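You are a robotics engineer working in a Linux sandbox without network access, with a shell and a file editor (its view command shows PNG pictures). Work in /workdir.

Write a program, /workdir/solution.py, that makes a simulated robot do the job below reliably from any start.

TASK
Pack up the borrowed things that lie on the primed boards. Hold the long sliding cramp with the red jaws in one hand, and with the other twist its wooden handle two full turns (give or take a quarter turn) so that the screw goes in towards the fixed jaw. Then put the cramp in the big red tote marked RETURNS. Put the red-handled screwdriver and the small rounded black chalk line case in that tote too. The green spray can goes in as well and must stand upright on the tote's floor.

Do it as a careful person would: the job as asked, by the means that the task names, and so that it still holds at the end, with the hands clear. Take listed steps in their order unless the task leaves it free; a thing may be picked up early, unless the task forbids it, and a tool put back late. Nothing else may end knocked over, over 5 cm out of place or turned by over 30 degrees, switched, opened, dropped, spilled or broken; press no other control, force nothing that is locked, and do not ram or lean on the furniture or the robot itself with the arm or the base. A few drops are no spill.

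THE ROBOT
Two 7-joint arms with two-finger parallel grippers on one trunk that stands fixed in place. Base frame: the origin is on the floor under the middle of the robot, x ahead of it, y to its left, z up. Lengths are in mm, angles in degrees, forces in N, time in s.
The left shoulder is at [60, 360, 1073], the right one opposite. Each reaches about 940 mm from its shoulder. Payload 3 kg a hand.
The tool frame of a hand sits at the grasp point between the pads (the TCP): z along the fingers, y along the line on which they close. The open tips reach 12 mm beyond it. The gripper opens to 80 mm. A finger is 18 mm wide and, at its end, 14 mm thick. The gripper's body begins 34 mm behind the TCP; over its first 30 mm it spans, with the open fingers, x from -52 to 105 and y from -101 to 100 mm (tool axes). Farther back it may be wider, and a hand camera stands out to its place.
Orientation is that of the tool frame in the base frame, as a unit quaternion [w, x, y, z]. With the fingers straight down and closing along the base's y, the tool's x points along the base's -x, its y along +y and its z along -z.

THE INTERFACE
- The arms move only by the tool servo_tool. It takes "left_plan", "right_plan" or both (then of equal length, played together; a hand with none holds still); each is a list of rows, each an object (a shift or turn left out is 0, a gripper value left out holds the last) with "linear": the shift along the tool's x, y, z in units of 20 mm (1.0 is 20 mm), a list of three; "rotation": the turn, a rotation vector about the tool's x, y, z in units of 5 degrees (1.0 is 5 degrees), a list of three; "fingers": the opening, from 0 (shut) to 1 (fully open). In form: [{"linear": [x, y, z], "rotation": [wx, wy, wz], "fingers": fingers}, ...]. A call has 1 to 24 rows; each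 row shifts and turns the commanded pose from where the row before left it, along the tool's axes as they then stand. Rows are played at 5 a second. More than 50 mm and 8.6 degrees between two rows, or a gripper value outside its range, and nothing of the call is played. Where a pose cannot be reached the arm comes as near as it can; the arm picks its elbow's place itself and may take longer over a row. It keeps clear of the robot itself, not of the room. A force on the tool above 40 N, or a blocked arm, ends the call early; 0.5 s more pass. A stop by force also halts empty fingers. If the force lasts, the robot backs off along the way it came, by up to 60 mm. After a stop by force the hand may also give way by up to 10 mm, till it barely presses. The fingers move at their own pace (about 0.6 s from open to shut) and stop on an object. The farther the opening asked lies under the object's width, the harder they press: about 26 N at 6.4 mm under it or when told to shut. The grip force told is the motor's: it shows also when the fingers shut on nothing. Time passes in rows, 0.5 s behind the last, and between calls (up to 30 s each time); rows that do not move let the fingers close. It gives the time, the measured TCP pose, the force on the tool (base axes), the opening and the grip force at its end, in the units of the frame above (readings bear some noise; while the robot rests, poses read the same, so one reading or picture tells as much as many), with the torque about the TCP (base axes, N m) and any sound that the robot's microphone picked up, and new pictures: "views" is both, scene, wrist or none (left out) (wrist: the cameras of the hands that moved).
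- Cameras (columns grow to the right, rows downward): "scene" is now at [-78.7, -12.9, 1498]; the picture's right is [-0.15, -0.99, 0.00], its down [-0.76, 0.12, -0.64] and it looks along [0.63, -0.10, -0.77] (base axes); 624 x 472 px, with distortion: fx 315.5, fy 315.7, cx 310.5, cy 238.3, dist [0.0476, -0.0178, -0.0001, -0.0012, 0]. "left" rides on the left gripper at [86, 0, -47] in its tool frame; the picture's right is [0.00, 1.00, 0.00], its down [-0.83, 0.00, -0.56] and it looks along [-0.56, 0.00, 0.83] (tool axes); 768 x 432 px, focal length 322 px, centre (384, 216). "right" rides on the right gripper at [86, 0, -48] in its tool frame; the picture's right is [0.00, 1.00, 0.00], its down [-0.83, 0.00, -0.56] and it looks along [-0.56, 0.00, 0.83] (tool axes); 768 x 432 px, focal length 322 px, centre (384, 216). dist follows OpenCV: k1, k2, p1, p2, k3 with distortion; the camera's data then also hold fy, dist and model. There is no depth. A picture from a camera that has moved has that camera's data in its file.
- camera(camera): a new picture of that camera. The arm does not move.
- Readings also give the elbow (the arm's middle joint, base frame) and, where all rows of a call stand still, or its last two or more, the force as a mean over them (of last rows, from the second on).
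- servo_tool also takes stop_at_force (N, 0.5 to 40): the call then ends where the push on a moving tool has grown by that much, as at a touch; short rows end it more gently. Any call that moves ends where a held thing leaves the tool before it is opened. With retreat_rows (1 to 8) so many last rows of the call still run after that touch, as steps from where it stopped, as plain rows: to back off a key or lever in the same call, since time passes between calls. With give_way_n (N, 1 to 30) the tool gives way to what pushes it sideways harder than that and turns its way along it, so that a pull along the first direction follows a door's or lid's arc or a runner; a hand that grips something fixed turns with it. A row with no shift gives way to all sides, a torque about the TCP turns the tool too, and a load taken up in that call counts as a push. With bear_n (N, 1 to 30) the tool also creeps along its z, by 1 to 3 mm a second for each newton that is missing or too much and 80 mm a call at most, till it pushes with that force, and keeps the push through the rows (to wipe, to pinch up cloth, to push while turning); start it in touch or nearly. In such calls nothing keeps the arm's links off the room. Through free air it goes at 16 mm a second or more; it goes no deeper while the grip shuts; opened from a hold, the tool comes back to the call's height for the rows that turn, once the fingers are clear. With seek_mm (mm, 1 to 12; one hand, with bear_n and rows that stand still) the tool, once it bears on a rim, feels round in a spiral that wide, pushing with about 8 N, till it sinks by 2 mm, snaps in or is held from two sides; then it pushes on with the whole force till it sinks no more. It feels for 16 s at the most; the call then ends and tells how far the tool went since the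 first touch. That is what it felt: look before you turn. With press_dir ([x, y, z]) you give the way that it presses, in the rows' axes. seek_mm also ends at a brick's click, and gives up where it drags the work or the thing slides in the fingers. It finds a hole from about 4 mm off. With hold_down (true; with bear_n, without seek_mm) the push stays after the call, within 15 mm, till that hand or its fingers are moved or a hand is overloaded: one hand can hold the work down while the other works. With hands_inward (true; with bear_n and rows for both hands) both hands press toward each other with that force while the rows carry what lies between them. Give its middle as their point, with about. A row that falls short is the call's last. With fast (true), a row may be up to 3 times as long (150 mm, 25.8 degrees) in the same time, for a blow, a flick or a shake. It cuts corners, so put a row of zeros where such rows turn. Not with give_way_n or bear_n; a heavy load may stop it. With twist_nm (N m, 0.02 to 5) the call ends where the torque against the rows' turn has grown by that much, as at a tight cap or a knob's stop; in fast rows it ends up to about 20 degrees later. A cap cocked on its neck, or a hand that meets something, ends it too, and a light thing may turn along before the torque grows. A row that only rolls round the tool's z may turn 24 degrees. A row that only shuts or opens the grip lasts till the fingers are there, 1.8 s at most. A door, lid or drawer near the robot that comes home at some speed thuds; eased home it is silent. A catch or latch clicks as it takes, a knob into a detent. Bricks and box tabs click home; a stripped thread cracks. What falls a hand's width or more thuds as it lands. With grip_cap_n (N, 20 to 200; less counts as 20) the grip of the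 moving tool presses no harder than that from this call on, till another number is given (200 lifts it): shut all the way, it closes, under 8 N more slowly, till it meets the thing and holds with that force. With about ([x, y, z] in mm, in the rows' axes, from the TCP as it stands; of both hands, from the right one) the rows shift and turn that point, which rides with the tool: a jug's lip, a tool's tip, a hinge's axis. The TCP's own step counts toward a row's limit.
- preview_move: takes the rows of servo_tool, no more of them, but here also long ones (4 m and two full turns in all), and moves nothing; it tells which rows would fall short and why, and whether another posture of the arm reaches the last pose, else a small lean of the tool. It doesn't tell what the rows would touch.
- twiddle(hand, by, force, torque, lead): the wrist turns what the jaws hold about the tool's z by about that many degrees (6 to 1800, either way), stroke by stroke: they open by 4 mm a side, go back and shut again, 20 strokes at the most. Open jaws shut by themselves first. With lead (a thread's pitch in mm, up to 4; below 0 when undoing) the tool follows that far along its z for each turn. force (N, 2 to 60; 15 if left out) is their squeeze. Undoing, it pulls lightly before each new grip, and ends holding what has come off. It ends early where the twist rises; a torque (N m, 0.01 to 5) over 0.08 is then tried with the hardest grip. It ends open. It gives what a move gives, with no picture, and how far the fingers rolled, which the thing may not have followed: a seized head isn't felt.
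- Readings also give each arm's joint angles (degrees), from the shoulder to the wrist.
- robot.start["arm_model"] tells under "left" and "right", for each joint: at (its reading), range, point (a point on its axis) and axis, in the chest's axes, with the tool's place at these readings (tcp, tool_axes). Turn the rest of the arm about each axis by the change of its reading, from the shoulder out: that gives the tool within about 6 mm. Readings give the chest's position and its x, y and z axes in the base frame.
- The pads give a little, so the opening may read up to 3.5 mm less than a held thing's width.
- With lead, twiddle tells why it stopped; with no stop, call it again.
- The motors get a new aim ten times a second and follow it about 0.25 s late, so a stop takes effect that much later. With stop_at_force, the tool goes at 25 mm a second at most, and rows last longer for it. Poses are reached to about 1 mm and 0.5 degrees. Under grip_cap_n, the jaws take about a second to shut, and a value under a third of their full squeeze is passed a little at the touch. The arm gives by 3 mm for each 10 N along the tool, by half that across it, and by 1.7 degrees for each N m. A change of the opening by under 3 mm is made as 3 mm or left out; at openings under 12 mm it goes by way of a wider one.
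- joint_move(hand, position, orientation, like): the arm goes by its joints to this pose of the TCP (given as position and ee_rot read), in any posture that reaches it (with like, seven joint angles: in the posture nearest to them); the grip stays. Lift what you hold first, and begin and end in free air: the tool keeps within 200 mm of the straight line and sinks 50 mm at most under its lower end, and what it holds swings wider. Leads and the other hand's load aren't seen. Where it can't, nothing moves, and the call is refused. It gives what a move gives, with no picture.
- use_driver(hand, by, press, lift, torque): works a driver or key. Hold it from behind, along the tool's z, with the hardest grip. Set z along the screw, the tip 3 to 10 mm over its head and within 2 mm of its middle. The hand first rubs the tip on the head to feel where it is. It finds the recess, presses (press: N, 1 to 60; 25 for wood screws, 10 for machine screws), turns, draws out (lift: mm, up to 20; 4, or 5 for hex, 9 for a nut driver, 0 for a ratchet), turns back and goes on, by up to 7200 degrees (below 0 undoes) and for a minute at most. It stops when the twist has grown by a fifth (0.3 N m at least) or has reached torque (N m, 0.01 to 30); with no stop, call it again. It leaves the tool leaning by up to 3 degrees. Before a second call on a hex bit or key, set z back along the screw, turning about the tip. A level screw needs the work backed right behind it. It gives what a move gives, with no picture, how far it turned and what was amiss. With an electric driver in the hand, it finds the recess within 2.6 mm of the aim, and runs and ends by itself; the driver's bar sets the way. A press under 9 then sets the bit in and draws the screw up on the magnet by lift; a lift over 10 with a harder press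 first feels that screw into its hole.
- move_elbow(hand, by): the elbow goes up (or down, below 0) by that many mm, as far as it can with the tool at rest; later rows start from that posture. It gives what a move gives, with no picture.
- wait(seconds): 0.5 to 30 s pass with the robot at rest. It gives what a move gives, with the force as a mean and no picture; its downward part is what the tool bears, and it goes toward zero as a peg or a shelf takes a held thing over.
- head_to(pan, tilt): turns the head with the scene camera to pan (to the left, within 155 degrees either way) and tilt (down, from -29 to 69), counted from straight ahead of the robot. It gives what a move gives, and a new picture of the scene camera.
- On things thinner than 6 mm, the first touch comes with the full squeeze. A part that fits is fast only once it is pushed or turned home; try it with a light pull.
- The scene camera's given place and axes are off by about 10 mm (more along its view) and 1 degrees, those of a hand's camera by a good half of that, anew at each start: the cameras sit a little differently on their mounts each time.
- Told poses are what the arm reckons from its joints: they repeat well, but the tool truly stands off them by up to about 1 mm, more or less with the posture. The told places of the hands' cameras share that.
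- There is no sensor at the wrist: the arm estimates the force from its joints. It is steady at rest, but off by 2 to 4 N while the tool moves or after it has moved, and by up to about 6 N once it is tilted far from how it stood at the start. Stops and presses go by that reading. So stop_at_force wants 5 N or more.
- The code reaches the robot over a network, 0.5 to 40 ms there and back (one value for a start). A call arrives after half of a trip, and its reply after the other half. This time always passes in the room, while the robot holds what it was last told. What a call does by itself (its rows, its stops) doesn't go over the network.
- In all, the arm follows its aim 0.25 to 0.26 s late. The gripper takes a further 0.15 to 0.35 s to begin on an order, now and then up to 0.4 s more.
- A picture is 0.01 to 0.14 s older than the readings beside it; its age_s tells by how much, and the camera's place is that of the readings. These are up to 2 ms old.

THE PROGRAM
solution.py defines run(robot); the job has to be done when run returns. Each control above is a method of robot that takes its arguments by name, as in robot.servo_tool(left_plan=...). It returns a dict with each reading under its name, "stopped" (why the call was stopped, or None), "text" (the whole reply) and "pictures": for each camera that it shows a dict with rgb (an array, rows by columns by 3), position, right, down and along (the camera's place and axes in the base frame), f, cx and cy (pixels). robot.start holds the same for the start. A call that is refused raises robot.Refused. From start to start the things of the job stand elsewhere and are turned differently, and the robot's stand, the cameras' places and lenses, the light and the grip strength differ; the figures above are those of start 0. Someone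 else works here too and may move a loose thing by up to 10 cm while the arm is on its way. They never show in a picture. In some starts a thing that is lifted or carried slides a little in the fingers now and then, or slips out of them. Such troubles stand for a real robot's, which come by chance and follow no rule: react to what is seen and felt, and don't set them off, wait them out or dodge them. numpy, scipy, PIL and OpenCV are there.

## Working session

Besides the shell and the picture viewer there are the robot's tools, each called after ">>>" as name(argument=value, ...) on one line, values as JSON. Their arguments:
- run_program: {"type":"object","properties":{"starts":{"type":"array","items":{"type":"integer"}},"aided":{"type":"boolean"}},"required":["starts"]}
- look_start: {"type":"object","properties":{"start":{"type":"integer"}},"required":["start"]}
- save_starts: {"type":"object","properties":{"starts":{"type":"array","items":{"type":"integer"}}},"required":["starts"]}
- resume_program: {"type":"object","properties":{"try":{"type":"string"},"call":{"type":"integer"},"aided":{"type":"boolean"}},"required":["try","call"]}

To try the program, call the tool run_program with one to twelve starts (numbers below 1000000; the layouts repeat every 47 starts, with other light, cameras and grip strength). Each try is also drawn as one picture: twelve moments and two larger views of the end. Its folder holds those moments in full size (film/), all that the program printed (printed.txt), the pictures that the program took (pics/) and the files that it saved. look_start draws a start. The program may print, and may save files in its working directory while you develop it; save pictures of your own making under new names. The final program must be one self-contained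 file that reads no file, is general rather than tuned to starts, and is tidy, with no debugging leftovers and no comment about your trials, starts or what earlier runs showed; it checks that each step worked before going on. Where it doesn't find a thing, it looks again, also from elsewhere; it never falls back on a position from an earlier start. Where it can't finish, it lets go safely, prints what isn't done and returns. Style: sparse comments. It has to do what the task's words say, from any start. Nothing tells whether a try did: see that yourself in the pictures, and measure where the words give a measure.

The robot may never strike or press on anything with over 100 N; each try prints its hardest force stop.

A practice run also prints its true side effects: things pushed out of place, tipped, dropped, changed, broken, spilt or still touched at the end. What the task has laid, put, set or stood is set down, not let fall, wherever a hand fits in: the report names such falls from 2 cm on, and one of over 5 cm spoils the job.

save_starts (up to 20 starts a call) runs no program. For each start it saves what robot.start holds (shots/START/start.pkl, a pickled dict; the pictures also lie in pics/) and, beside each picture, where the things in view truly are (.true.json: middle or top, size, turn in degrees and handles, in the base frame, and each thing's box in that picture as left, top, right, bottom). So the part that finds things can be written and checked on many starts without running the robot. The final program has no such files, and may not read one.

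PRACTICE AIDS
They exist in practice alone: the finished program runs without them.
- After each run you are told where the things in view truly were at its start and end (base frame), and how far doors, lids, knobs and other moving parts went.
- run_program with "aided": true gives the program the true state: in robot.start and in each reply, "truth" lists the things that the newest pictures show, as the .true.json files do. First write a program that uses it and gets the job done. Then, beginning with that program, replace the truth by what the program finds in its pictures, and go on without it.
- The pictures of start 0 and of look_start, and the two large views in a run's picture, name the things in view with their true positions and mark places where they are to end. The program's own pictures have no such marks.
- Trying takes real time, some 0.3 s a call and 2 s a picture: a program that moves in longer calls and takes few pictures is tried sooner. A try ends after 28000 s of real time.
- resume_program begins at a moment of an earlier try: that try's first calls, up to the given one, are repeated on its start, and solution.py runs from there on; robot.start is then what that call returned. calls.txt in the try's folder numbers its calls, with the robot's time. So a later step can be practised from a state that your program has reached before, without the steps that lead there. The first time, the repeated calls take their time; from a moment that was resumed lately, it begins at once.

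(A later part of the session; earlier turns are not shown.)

```bash
cd /workdir; ls; ls src dev runs; wc -l src/*.py dev/*.py; cat src/a_geometry.py src/b_things.py
```

```text
dev
pics
runs
shots
solution.py
src
start0
tab.py
dev:
START.py
base0.py
brief.py
e1.py
e2.py
e3.py
e4.py
e5.py
kin.py
lg.py
load.py
mont.py
rect.py
stub.py
t1.py
t2.py
t3.py
t4.py
t5.py
t6.py
t7.py
t8.py
t9.py
x1.py
x2.py

runs:
004_start0
005_start0
006_start0
007_start2
008_start0
009_start0
010_start0
011_start0
012_start2
013_start0
014_start0
015_start1
015_start15
015_start44
015_start6

src:
a_geometry.py
b_things.py
d_arm.py
e_plan.py
f_job.py
   89 src/a_geometry.py
  123 src/b_things.py
  170 src/d_arm.py
  212 src/e_plan.py
  325 src/f_job.py
    1 dev/START.py
   49 dev/base0.py
    0 dev/brief.py
   15 dev/e1.py
   41 dev/e2.py
   22 dev/e3.py
    8 dev/e4.py
   35 dev/e5.py
   31 dev/kin.py
    9 dev/lg.py
   13 dev/load.py
    8 dev/mont.py
   24 dev/rect.py
   62 dev/stub.py
   13 dev/t1.py
   51 dev/t2.py
   24 dev/t3.py
   16 dev/t4.py
   13 dev/t5.py
   17 dev/t6.py
   11 dev/t7.py
   15 dev/t8.py
   13 dev/t9.py
   19 dev/x1.py
   26 dev/x2.py
 1455 total
"""Screw the cramp's handle in by two turns, then pack the borrowed things in the RETURNS tote.

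Poses are 4x4 matrices in the base frame (mm, degrees); most helpers also take stacks of them.
"""
from collections import namedtuple

import cv2
import numpy as np
from numpy.linalg import inv, norm
from scipy.spatial.transform import Rotation

X, Y, Z = np.eye(3)
DOWN = np.diag([-1.0, 1.0, -1.0, 1.0])
BOARD = 812.0
HANDS = ('right', 'left')
OTHER = {'left': 'right', 'right': 'left'}
rng = np.random.default_rng(0)


class Setback(Exception):
    """A step did not work out and has to be tried afresh."""


# ---------------------------------------------------------------- geometry

def frame(axes, origin):
    pose = np.eye(4)
    pose[:3, :3], pose[:3, 3] = np.transpose(axes), origin
    return pose


def shift(x=0.0, y=0.0, z=0.0):
    offset = np.stack(np.broadcast_arrays(x, y, z), -1)
    pose = np.tile(np.eye(4), offset.shape[:-1] + (1, 1))
    pose[..., :3, 3] = offset
    return pose


def spin(vector):
    vector = np.asarray(vector, float)
    pose = np.tile(np.eye(4), vector.shape[:-1] + (1, 1))
    turned = Rotation.from_rotvec(vector.reshape(-1, 3), degrees=True).as_matrix()
    pose[..., :3, :3] = turned.reshape(vector.shape + (3,))
    return pose


def turn(axis, degrees):
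    return spin(np.asarray(degrees, float)[..., None] * axis)


def rotation_of(pose):
    """Rotation vector in degrees."""
    r = pose[..., :3, :3]
    skew = (r - r.swapaxes(-1, -2))[..., [2, 0, 1], [1, 2, 0]] / 2
    sine = norm(skew, axis=-1, keepdims=True) + 1e-12
    cosine = (np.trace(r, axis1=-2, axis2=-1)[..., None] - 1) / 2
    return skew / sine * np.degrees(np.arctan2(sine, cosine))


def carried(pose, points):
    return points @ pose[..., :3, :3].swapaxes(-1, -2) + pose[..., None, :3, 3]


def carried_balls(pose, balls):
    centres = carried(pose, balls[:, :3])
    radii = np.broadcast_to(balls[:, 3:], centres.shape[:-1] + (1,))
    return np.concatenate([centres, radii], -1)


def grid(*axes):
    return [values.ravel() for values in np.meshgrid(*axes, indexing='ij')]


def box_gap(balls, boxes):
    """Least distance from a set of balls (x, y, z, radius) to boxes (pose, half sizes)."""
    least = np.full(balls.shape[:-1], 999.0)
    centres = balls[..., :3].reshape(-1, 3).T
    for pose, half in boxes:
        over = np.abs(pose[:3, :3].T @ (centres - pose[:3, 3:])) - np.reshape(half, (3, 1))
        distance = np.sqrt((over.clip(0) ** 2).sum(0)) + over.max(0).clip(max=0)
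        least = np.minimum(least, distance.reshape(least.shape))
    return (least - balls[..., 3]).min(-1)


def ball_gap(a, b):
    square = ((a[..., :, None, :3] ** 2).sum(-1) + (b[..., None, :, :3] ** 2).sum(-1)
              - 2 * a[..., :3] @ b[..., :3].swapaxes(-1, -2))
    return (np.sqrt(square.clip(0)) - a[..., :, None, 3] - b[..., None, :, 3]).min((-1, -2))


# ---------------------------------------------------------------- the things

Part = namedtuple('Part', 'colour points')


def block(colour, xs, ys, zs):
    return Part(colour, np.stack(grid(xs, ys, zs), 1).astype(float))


def lathe(colour, profile, axis=0, centre=(0, 0, 0)):
    angle = np.radians(np.arange(0, 360, 15))
    rings = [np.c_[np.full(len(angle), at), r * np.cos(angle), r * np.sin(angle)] for at, r in profile]
    return Part(colour, np.roll(np.vstack(rings), axis, 1) + centre)


def pebble(colour, half, radius):
    up, around = np.radians(grid(np.arange(11.25, 90, 22.5), np.arange(11.25, 90, 22.5)))
    corner = np.subtract(half, radius) + radius * np.c_[
        np.cos(up) * np.cos(around), np.cos(up) * np.sin(around), np.sin(up)]
    signs = np.stack(grid((-1, 1), (-1, 1), (-1, 1)), 1)
    return Part(colour, (signs[:, None] * corner).reshape(-1, 3))


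class Thing:
    """A rigid thing made of convex parts, its origin in its middle."""

    def __init__(self, name, parts):
        self.name, self.parts = name, parts
        self.points = np.vstack([part.points for part in parts])
        self.height = -self.points[:, 2].min()
        self.pose = None
        self.shapes, balls = [], []
        for part in parts:
            low, high = part.points.min(0), part.points.max(0)
            middle, half = (low + high) / 2, (high - low) / 2
            self.shapes.append((shift(*middle), half))
            radius = np.sort(half)[1]
            reach = np.eye(3)[half.argmax()] * (half.max() - radius)
            count = 1 + int(np.ceil(2 * norm(reach) / max(radius, 18)))
            balls += [[*(middle + k * reach), radius] for k in np.linspace(-1, 1, count)]
        self.balls = np.array(balls)

    def boxes(self):
        return [(self.pose @ place, half) for place, half in self.shapes]

    def bottom(self):
        return carried(self.pose, self.points)[:, 2].min()


class Cramp(Thing):
    """x runs from the fixed jaw to the handle, y from the screw to the bar."""
    HOLD = (-36, 30, -4)
    ENDS = ((-174, (160, 0, -10.5)), (188, (-210, 0, -11)))  # where to lift, and what then stays down
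    HANDLE = (148, -28, 0)

    def __init__(self):
        axis = (0, -28, 0)
        super().__init__('cramp', [
            block('red', (-210.5, -190), (-42.5, 39.5), (-11, 11)),
            block('red', (49, 71), (-39.5, 42.5), (-11, 11)),
            lathe('wood', [(90, 7), (140, 10.5), (160, 10.5), (170, 7)], centre=axis),
            block(None, (-190, 204), (21, 39), (-4, 4)),
            block(None, (204, 210.5), (18, 42), (-6, 6)),
            lathe(None, [(20, 8.5), (31, 8.5), (90, 5)], centre=axis)])

    def sites(self):
        """Where fingers may close: point, direction of closing, width, tilts, cost."""
        return [(self.HOLD, Y, 18, (0, 10, 20, 28), 0)]

    def tipped(self, pivot, height):
        """The pose, tipped about the pivot until the point of balance is that high."""
        rise = max(height - carried(self.pose, np.array([self.HOLD]))[0, 2], 0)
        angle = np.degrees(rise / (pivot[0] - self.HOLD[0]))
        return self.pose @ shift(*pivot) @ turn(Y, angle) @ inv(shift(*pivot))


class Screwdriver(Thing):
    """x runs from the handle to the tip."""

    def __init__(self):
        super().__init__('screwdriver', [
            lathe('red', [(-117, 7), (-110, 13), (-50, 13), (-12, 9)]),
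            lathe(None, [(-12, 3.5), (117, 3.5)])])

    def sites(self):
        return [((at, 0, 0), Y, 25, (0, 15, 30, 45), cost) for at, cost in ((-55, 0), (-75, 0.2))]


class ChalkLine(Thing):
    def __init__(self):
        super().__init__('chalk line', [pebble('dark', (35, 20, 22.5), 13)])

    def sites(self):
        tilts = (0, 15, 30, 40, 50, 58)
        askew = [((0, 0, 0), turn(Z, by)[:3, 1], 40, tilts, abs(by) / 20) for by in (0, -15, 15)]
        return askew + [((0, 0, 0), X, 70, tilts, 1.2)]


class Can(Thing):
    def __init__(self):
        super().__init__('spray can', [
            lathe('green', [(10, 28), (90, 28)], axis=2),
            lathe(None, [(-90, 28), (10, 28)], axis=2)])

    def sites(self):
        return [((0, 0, 90 - depth), turn(Z, by)[:3, 1], 56, tilts, 0) for by in range(0, 180, 15)
                for depth, tilts in ((24, (0,)), (20, (20,)), (15, (35,)), (13, (50, 65, 80)))]


class Tote(Thing):
    INNER = np.array([176.0, 156.0])
    FLOOR, RIM = -96.0, 100.0

    def __init__(self):
        super().__init__('tote', [block('red', (-180, 180), (-160, 160), (-100, 100))])
        self.shapes = ([(shift(x=side * 178), (2, 160, 100)) for side in (-1, 1)]
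                       + [(shift(y=side * 158), (180, 2, 100)) for side in (-1, 1)])

    def holds(self, thing):
        points = carried(inv(self.pose) @ thing.pose, thing.points)
        return (np.abs(points[:, :2]) < self.INNER + 12).all() and points[:, 2].max() < self.RIM
```

```bash
cd /workdir; cat src/d_arm.py src/e_plan.py
```

```text
# ---------------------------------------------------------------- the arms

PALM = np.array([[0, y, -55, 21] for y in range(-81, 82, 18)]
                + [[0, y, -84, 27] for y in (-76, -38, 0, 38, 76)]
                + [[90, 0, -60, 23], [60, 0, -78, 12], [-34, 0, -58, 21], [0, -65, -130, 27]]
                + [[0, 0, z, 48] for z in range(-135, -256, -30)], float)
# Back along the forearm from the wrist, aside, radius.
FOREARM = np.array([[0, 0, 58], [0, 40, 58], [0, 82, 56], [45, 95, 42], [80, 90, 38], [115, 82, 39],
                    [150, 68, 44], [185, 45, 54], [225, 5, 64], [290, 0, 66]], float)


def finger_balls(opening):
    return np.array([[0, side * (opening / 2 + out), z, radius] for side in (-1, 1)
                     for out, z, radius in ((6, 3, 9), (8, -10, 10), (13, -24, 13))], float)


class Arm:
    """Kinematics of one arm, for stacks of joint angles."""

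    def __init__(self, start, hand):
        model = start['arm_model'][hand]
        chest = frame(start['chest axes'], start['chest position'])
        self.zero = np.array(model['at'])
        self.low, self.high = np.array(model['range'], float).T
        self.low[[3, 5]] = 24, 20  # neither past full stretch nor folded onto the forearm
        self.points = carried(chest, np.array(model['point']))
        self.axes = np.array(model['axis']) @ chest[:3, :3].T
        self.axes /= norm(self.axes, axis=1, keepdims=True)
        self.skews = np.array([np.cross(np.eye(3), axis) for axis in self.axes])
        self.tool = chest @ frame(model['tool_axes'], model['tcp'])
        self.tool[:3, :3] = Rotation.from_matrix(self.tool[:3, :3]).as_matrix()
        self.shoulder = self.points[0]
        self.side = self.axes[0, 2]
        self.parked = np.array([-25.0, -35, 0, 115, 0, 80, -25])

    def fk(self, q):
        """Tool poses, and a point on each joint's axis with that axis."""
        angle = np.radians(np.reshape(q, (-1, 7)) - self.zero)[..., None, None]
        turns = np.eye(3) + np.sin(angle) * self.skews + (1 - np.cos(angle)) * (self.skews @ self.skews)
        pose = np.tile(np.eye(4), (len(angle), 1, 1))
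        points, axes = np.empty((2, len(angle), 7, 3))
        for i in range(7):
            points[:, i] = pose[:, :3, :3] @ self.points[i] + pose[:, :3, 3]
            axes[:, i] = pose[:, :3, :3] @ self.axes[i]
            pose[:, :3, :3] = pose[:, :3, :3] @ turns[:, i]
            pose[:, :3, 3] = points[:, i] - pose[:, :3, :3] @ self.points[i]
        return pose @ self.tool, points, axes

    def ik(self, goal, q, steps, relax=False):
        """Least joint motion from q to the goals, as the servo makes it; relax also shuns the limits."""
        for step in range(steps + 1):
            tool, points, axes = self.fk(q)
            miss = goal[:, :3, 3] - tool[:, :3, 3]
            askew = rotation_of(goal[:, :3, :3] @ tool[:, :3, :3].swapaxes(1, 2))
            if step == steps:
                return q, norm(miss, axis=1) + 3 * norm(askew, axis=1)
            error = np.hstack([miss / 300, np.radians(askew)])
            columns = np.concatenate([np.cross(axes, tool[:, None, :3, 3] - points) / 300, axes], 2)
            rows = columns.swapaxes(1, 2)
            ease = np.zeros_like(q)
            if relax and step < steps - 6:
                ease = -0.3 * ((2 * q - self.high - self.low) / (self.high - self.low)) ** 7
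                ease[:, 3] = 0
                error -= (rows @ ease[..., None])[..., 0]
            pull = np.linalg.solve(rows @ columns + 5e-4 * np.eye(6), error[..., None])
            change = ease + (columns @ pull)[..., 0]
            change /= np.maximum(1, np.abs(change).max(1, keepdims=True) / 0.4)
            q = np.clip(q + np.degrees(change), self.low, self.high)

    def seeds(self, goal):
        """Five postures for each goal, with the elbow in different places."""
        offset = goal[:, :3, 3] - self.shoulder
        bearing = self.side * np.degrees(np.arctan2(offset[:, 1], offset[:, 0]))
        stretch = norm(offset, axis=1)[:, None]
        swivel = np.array([0, -35, 35, -70, 70])
        q = np.zeros((len(goal), 5, 7))
        q[..., 0], q[..., 2] = bearing[:, None] - 0.7 * swivel, swivel
        q[..., 1] = np.interp(stretch, (400, 900), (10, 60))
        q[..., 3] = np.interp(stretch, (400, 900), (135, 60))
        q[..., 4], q[..., 5] = -0.5 * swivel, 110
        q = q.reshape(-1, 7)
        tool, _, axes = self.fk(q)
        left = inv(tool) @ np.repeat(goal, 5, 0)
        roll = np.degrees(np.arctan2(left[:, 1, 0] - left[:, 0, 1], left[:, 0, 0] + left[:, 1, 1]))
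        roll *= np.sign((axes[:, 6] * tool[:, :3, 2]).sum(1))
        middle = (self.low[6] + self.high[6]) / 2
        q[:, 6] = (roll - middle + 180) % 360 - 180 + middle
        return np.clip(q, self.low, self.high)

    def in_reach(self, goal):
        shoulder = carried(inv(goal), self.shoulder[None])[..., 0, :]
        return np.hypot(shoulder[..., 2] + 207, np.hypot(shoulder[..., 0], shoulder[..., 1]) - 88) < 719

    def balls(self, q, at_tool):
        """Balls that cover the arm, followed by the given ones that ride on the tool."""
        tool, points, axes = self.fk(q)
        elbow, wrist = points[:, 3:4], points[:, 4:5]
        back = axes[:, 4:5] * np.sign((axes[:, 4:5] * (elbow - wrist)).sum(2, keepdims=True))
        centres = np.concatenate([
            wrist + FOREARM[:, :1] * back + FOREARM[:, 1:2] * axes[:, 5:6],
            (wrist + carried(tool, -207 * Z[None])) / 2,
            elbow + [[-45], [45]] * axes[:, 3:4],
            self.shoulder + 0.75 * (points[:, 2:3] - self.shoulder)], 1)
        radii = np.broadcast_to(np.r_[FOREARM[:, 2], 56, 66, 66, 70][:, None], centres.shape[:2] + (1,))
        links = np.concatenate([centres, radii], 2)
        balls = np.concatenate([links, carried_balls(tool, at_tool)], 1)
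        return balls.reshape(np.shape(q)[:-1] + balls.shape[1:])


class Rig:
    """The robot's controls, in terms of poses."""

    def __init__(self, robot):
        self.robot, self.state = robot, dict(robot.start)
        self.arms = {hand: Arm(robot.start, hand) for hand in HANDS}

    def call(self, control, **arguments):
        try:
            self.state.update(getattr(self.robot, control)(**arguments))
        except self.robot.Refused as refusal:
            raise Setback(f'{control} was refused: {refusal}') from None
        return self.state['stopped']

    def tool(self, hand):
        axes = Rotation.from_quat(np.roll(self.state[f'{hand}_ee_rot'], -1)).as_matrix().T
        return frame(axes, self.state[f'{hand}_position'])

    def joints(self, hand):
        return np.array(self.state[f'{hand}_joint angles'])

    def width(self, hand):
        return self.state[f'{hand}_width']

    def force(self, hand):
        return np.array(self.state[f'{hand}_contact_force'])

    def play(self, hand, rows, **options):
        for first in range(0, len(rows), 24):
            stopped = self.call('servo_tool', **{f'{hand}_plan': rows[first:first + 24]}, **options)
            if stopped:
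                return stopped
        return None

    def grip(self, hand, opening):
        if not opening or abs(opening - self.width(hand)) > 2:
            self.play(hand, [{'fingers': min(opening / 80, 1.0)}])

    def line(self, hand, *goals, step=30.0, angle=7.6, opening=None, **options):
        """Straight through the goals; returns why it stopped short, if it did."""
        rows, pose = [], self.tool(hand)
        for goal in goals:
            move = inv(pose) @ goal
            vector, offset = rotation_of(move), move[:3, 3]
            count = int(max(norm(offset) / step, norm(vector) / angle)) + 1
            for k in range(count):
                linear = offset @ spin(vector * k / count)[:3, :3] / count
                rows.append({'linear': (linear / 20).tolist(), 'rotation': (vector / count / 5).tolist()})
            pose = goal
        if opening is not None:
            rows[0]['fingers'] = opening / 80
        return self.play(hand, rows, **options)

    def swing(self, hand, q):
        """By the joints to this posture."""
        tool = self.arms[hand].fk(q)[0][0]
        orientation = np.roll(Rotation.from_matrix(tool[:3, :3]).as_quat(), 1)
        return self.call('joint_move', hand=hand, position=tool[:3, 3].tolist(),
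                         orientation=orientation.tolist(), like=q.tolist())


# ---------------------------------------------------------------- planning

Grip = namedtuple('Grip', 'thing pose width')  # pose: the tool in the thing's frame
Plan = namedtuple('Plan', 'merit grip path q')
TRUNK = (shift(-120, 0, 1100), (90, 110, 600))
NOTHING = np.empty((0, 4))
STROKE = 90


def best(plans):
    return max(filter(None, plans), key=lambda plan: plan.merit, default=None)


def opening_for(width):
    return min(width + 32, 80)


def load_of(grip):
    return carried_balls(inv(grip.pose), grip.thing.balls) if grip else NOTHING


class Space:
    """One arm among what it has to keep clear of."""

    def __init__(self, arm, boxes, balls):
        self.arm, self.boxes, self.balls = arm, boxes + [TRUNK], balls

    def beside(self, arm, q):
        """The same, with the other arm in these postures as well."""
        return Space(self.arm, self.boxes[:-1], np.vstack([self.balls, *arm.balls(q, PALM)]))

    def gap(self, balls):
        return np.minimum(box_gap(balls, self.boxes), ball_gap(balls, self.balls))

    def clearance(self, q, tip, low=False):
        """tip holds the balls of fingers and load; with low, these may touch the boards."""
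        balls = self.arm.balls(q, np.vstack([PALM, tip]))
        raised = balls[..., :-len(tip), :] if low else balls
        own = ball_gap(balls[..., 11:14, :], balls[..., 14:, :])
        return np.minimum(np.minimum(self.gap(balls), own), (raised[..., 2] - raised[..., 3]).min(-1) - BOARD)

    def trace(self, paths, anchor, tip):
        """For each tool path, the best joint path and its merit, which is -inf where there is none."""
        arm, length = self.arm, paths.shape[1]
        goals = np.repeat(paths, 5, 0)
        q, miss = np.zeros((len(goals), length, 7)), np.zeros((len(goals), length))
        q[:, anchor], miss[:, anchor] = arm.ik(goals[:, anchor], arm.seeds(paths[:, anchor]), 26, True)
        for i in [*range(anchor + 1, length), *range(anchor - 1, -1, -1)]:
            q[:, i], miss[:, i] = arm.ik(goals[:, i], q[:, i - np.sign(i - anchor)], 5)
        slack = np.minimum(q - arm.low, arm.high - q).min((1, 2))
        sound = (miss.max(1) < 1.5) & (slack > 4) & (np.abs(np.diff(q, axis=1)).max((1, 2), initial=0) < 45)
        room = np.full(len(q), -1.0)
        if sound.any():
            room[sound] = self.clearance(q[sound], tip, low=True).min(1)
        strain = np.abs(q[:, anchor, [2, 4]]).sum(1) / 400
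        merit = np.where(room > 0, np.sqrt(room.clip(0, 20) / 20) + np.sqrt(slack.clip(0, 25) / 25) - strain, -np.inf)
        chosen = 5 * np.arange(len(paths)) + merit.reshape(-1, 5).argmax(1)
        return q[chosen], merit[chosen]

    def choose(self, paths, anchor, tip, bonus=0.0, grip=None):
        """The best of the paths as a plan, or None."""
        keep = self.arm.in_reach(paths).all(1)
        if not keep.any():
            return None
        q, merit = self.trace(paths[keep], anchor, tip)
        merit += np.broadcast_to(bonus, keep.shape)[keep]
        i = merit.argmax()
        return Plan(merit[i], grip, paths[keep][i], q[i]) if np.isfinite(merit[i]) else None

    def route(self, start, goal, tip, laden):
        """Postures that lead from start to goal through free air."""
        ends = np.array([start, goal])
        near = self.clearance(ends, tip)
        share = np.linspace(0, 1, 25)
        wanted = np.minimum(40, np.minimum(near[0] - 1 + 150 * share, near[1] - 1 + 150 * share[::-1]))
        weights = np.array([np.interp(share, np.linspace(0, 1, 4), corner) for corner in np.eye(4)]).T
        straight = np.linspace(start, goal, 4)
        spread = np.array([1, 1.2, 1, 1, 0.7, 0.7, 0.5]) * np.array([0, 1, 1, 0])[:, None]
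        tries = straight[None]
        for size in (30, 25, 15, 10, 0):
            q = weights @ tries
            short = (wanted - self.clearance(q, tip)).clip(0).max(1)
            cost = norm(np.diff(tries, axis=1), axis=2).sum(1) + 10 * short
            if laden:
                up = self.arm.fk(q)[0][:, 2, :3].reshape(len(q), -1, 3)
                sway = norm(up - np.linspace(up[0, 0], up[0, -1], len(share)), axis=2).max(1)
                cost += 500 * (sway - 0.3).clip(0)
            i = cost.argmin()
            if short[i] < 3 and len(tries) == 1:
                return ends[1:]
            if not size:
                break
            noise = rng.normal(size=(70, 4, 7)) * 0.6 + rng.normal(size=(70, 1, 7))
            noise *= spread * size * rng.uniform(0.2, 1, (70, 1, 1))
            noise[0] = 0
            tries = tries[i] + noise
            tries[:, 1:3] = tries[:, 1:3].clip(self.arm.low + 6, self.arm.high - 6)
        if self.clearance(q[i], tip).min() < min(8, near.min() - 3):
            raise Setback('there is no free way for the arm')
        return tries[i, 1:]


def grips_on(thing, pose, sites):
    """All ways to take the thing at that pose, each with its cost."""
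    grips, bottom = [], thing.bottom()
    for point, closing, width, tilts, cost in sites:
        point = carried(pose, np.array([point], float))[0]
        closing = pose[:3, :3] @ closing
        yaw = np.degrees(np.arctan2(-closing[0], closing[1]))
        for tilt, flip in zip(*grid(sorted({*tilts, *np.negative(tilts)}), (0, 180))):
            tool = shift(*point) @ turn(Z, yaw + flip) @ turn(Y, tilt) @ DOWN
            sine, cosine = abs(tool[2, 0]), abs(tool[2, 2])
            too_low = max(bottom - 0.5 + 12 * cosine + 9 * sine - point[2], 0)
            grip = Grip(thing, inv(pose) @ tool @ shift(z=-too_low / max(cosine, 0.5)), width)
            if ball_gap(carried_balls(grip.pose, PALM), thing.balls) > 3:
                grips.append((grip, cost + (tilt / 80) ** 2))
    return grips


def pick_paths(tool):
    """In along the fingers, then straight up; the grasp is the fourth pose."""
    tool = tool[..., None, :, :]
    return np.concatenate([tool @ shift(z=[-90, -55, -25, 0]), shift(z=[35, 75, 120]) @ tool], -3)


def pick_plans(space, thing, pose=None, sites=None):
    pose = thing.pose if pose is None else pose
    options = [(grip, cost) for grip, cost in grips_on(thing, pose, sites or thing.sites())
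               if space.arm.in_reach(pose @ grip.pose)]
    plans = []
    for width in {grip.width for grip, _ in options}:
        alike = [option for option in options if option[0].width == width]
        paths = pick_paths(pose @ np.array([grip.pose for grip, _ in alike]))
        q, merit = space.trace(paths, 3, finger_balls(opening_for(width)))
        plans += [Plan(merit[i] - cost, grip, paths[i], q[i])
                  for i, (grip, cost) in enumerate(alike) if np.isfinite(merit[i])]
    return sorted(plans, key=lambda plan: -plan.merit)


def put_plan(space, picks, rests, rise, cost):
    """The best pick together with a way straight down to a resting pose, as a pair of plans.

    rests are poses to start the search from; cost rates any pose near them.
    """
    thing = picks[0].grip.thing
    grips = np.array([pick.grip.pose for pick in picks])
    merits = np.array([pick.merit for pick in picks])
    fingers = finger_balls(max(pick.grip.width for pick in picks) + 14)
    used = rng.integers(len(picks), size=len(rests))
    found = []
    for size in (14, 7, 3, 0):
        tool = rests @ grips[used]
        keep = space.arm.in_reach(tool @ shift(z=3))
        rests, used, tool = rests[keep], used[keep], tool[keep]
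        if not keep.any():
            break
        hand = carried_balls(tool, np.vstack([PALM, fingers]))
        load = carried_balls(rests, thing.balls)
        load = np.concatenate([load + [0, 0, lift, 0] for lift in (0, 25, 50, 75)], 1)
        hand_room, load_room = box_gap(hand, space.boxes), box_gap(load, space.boxes)
        value = merits[used] - cost(rests) + np.minimum(hand_room, 25) / 25 + np.minimum(load_room, 30) / 30
        value += np.minimum(hand_room, load_room - 2).clip(max=6) / 4
        top = np.argsort(-value)[:30]
        found += [(value[i], used[i], tool[i]) for i in top[:20] if min(hand_room[i], load_room[i] - 2) > 0]
        again = np.repeat(top, 25)
        x, y, yaw = rng.normal(size=(3, len(again))) * size
        rests, used = shift(x, y) @ rests[again] @ turn(Z, 0.7 * yaw), used[again]
    if not found:
        return None
    value, used, tool = map(np.array, zip(*found))
    paths = shift(z=rise * np.array([1, 0.75, 0.5, 0.3, 0.12, 0])) @ tool[:, None]
    q, merit = space.trace(paths, 5, fingers)
    i = (merit + value).argmax()
    if np.isfinite(merit[i]):
        return picks[used[i]], Plan(merit[i] + value[i], picks[used[i]].grip, paths[i], q[i])
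    return None


def cramp_rests(tote, cramp):
    """The cramp is too long to lie flat: its fixed jaw goes into a corner, then its end is lowered."""
    paths = []
    for half in (0, 180):
        poses = []
        for pitch, gap, height in ((30, 22, 235), (30, 22, 120), (30, 22, 14), (30, 2, 6), (24, 2, 1),
                                   (18, 2, 0), (13, 2, 0), (7, 2, 0)):
            tilted = turn(Z, 35.8) @ turn(Y, -pitch)
            corner = carried(tilted, cramp.points).min(0)
            poses.append(shift(*(np.r_[gap - tote.INNER, tote.FLOOR + height] - corner)) @ tilted)
        paths.append(tote.pose @ turn(Z, half) @ poses)
    return np.array(paths)


def twist_paths(cramp_pose, middle):
    """In to the handle, one stroke, and out again."""
    angles = np.add.outer(middle, STROKE * np.array([0.5, 0.5, 0.5, 0.25, 0, -0.25, -0.5, -0.5, -0.5]))
    away = shift(z=[-90, -45, 0, 0, 0, 0, 0, -45, -90])
    return cramp_pose[..., None, :, :] @ shift(*Cramp.HANDLE) @ turn(X, angles + 180) @ away


def twist_plan(holder, twister, grip):
    """Where one hand is to hold the cramp so that the other can work its handle."""
    x, y, z, yaw, roll, middle = rng.uniform((340, -60, 1010, 60, 15, 65), (480, 160, 1130, 130, 65, 115), (160, 6)).T
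    poses = shift(x, y, z) @ turn(Z, yaw) @ turn(X, -roll)
    held, held_merit = holder.trace((poses @ grip.pose)[:, None], 0, np.vstack([finger_balls(18), load_of(grip)]))
    top = np.argsort(-held_merit)[:60]
    q, merit = twister.trace(twist_paths(poses[top], middle[top]), 4, finger_balls(80))
    apart = ball_gap(twister.arm.balls(q, PALM), holder.arm.balls(held[top], PALM)).min(1)
    merit += held_merit[top] + np.where(apart > 15, np.minimum(apart, 60) / 50, -np.inf) - (z[top] - 1010) / 400
    i = merit.argmax()
    return Plan(merit[i], grip, poses[top[i]] @ grip.pose, held[top[i]]) if np.isfinite(merit[i]) else None
```

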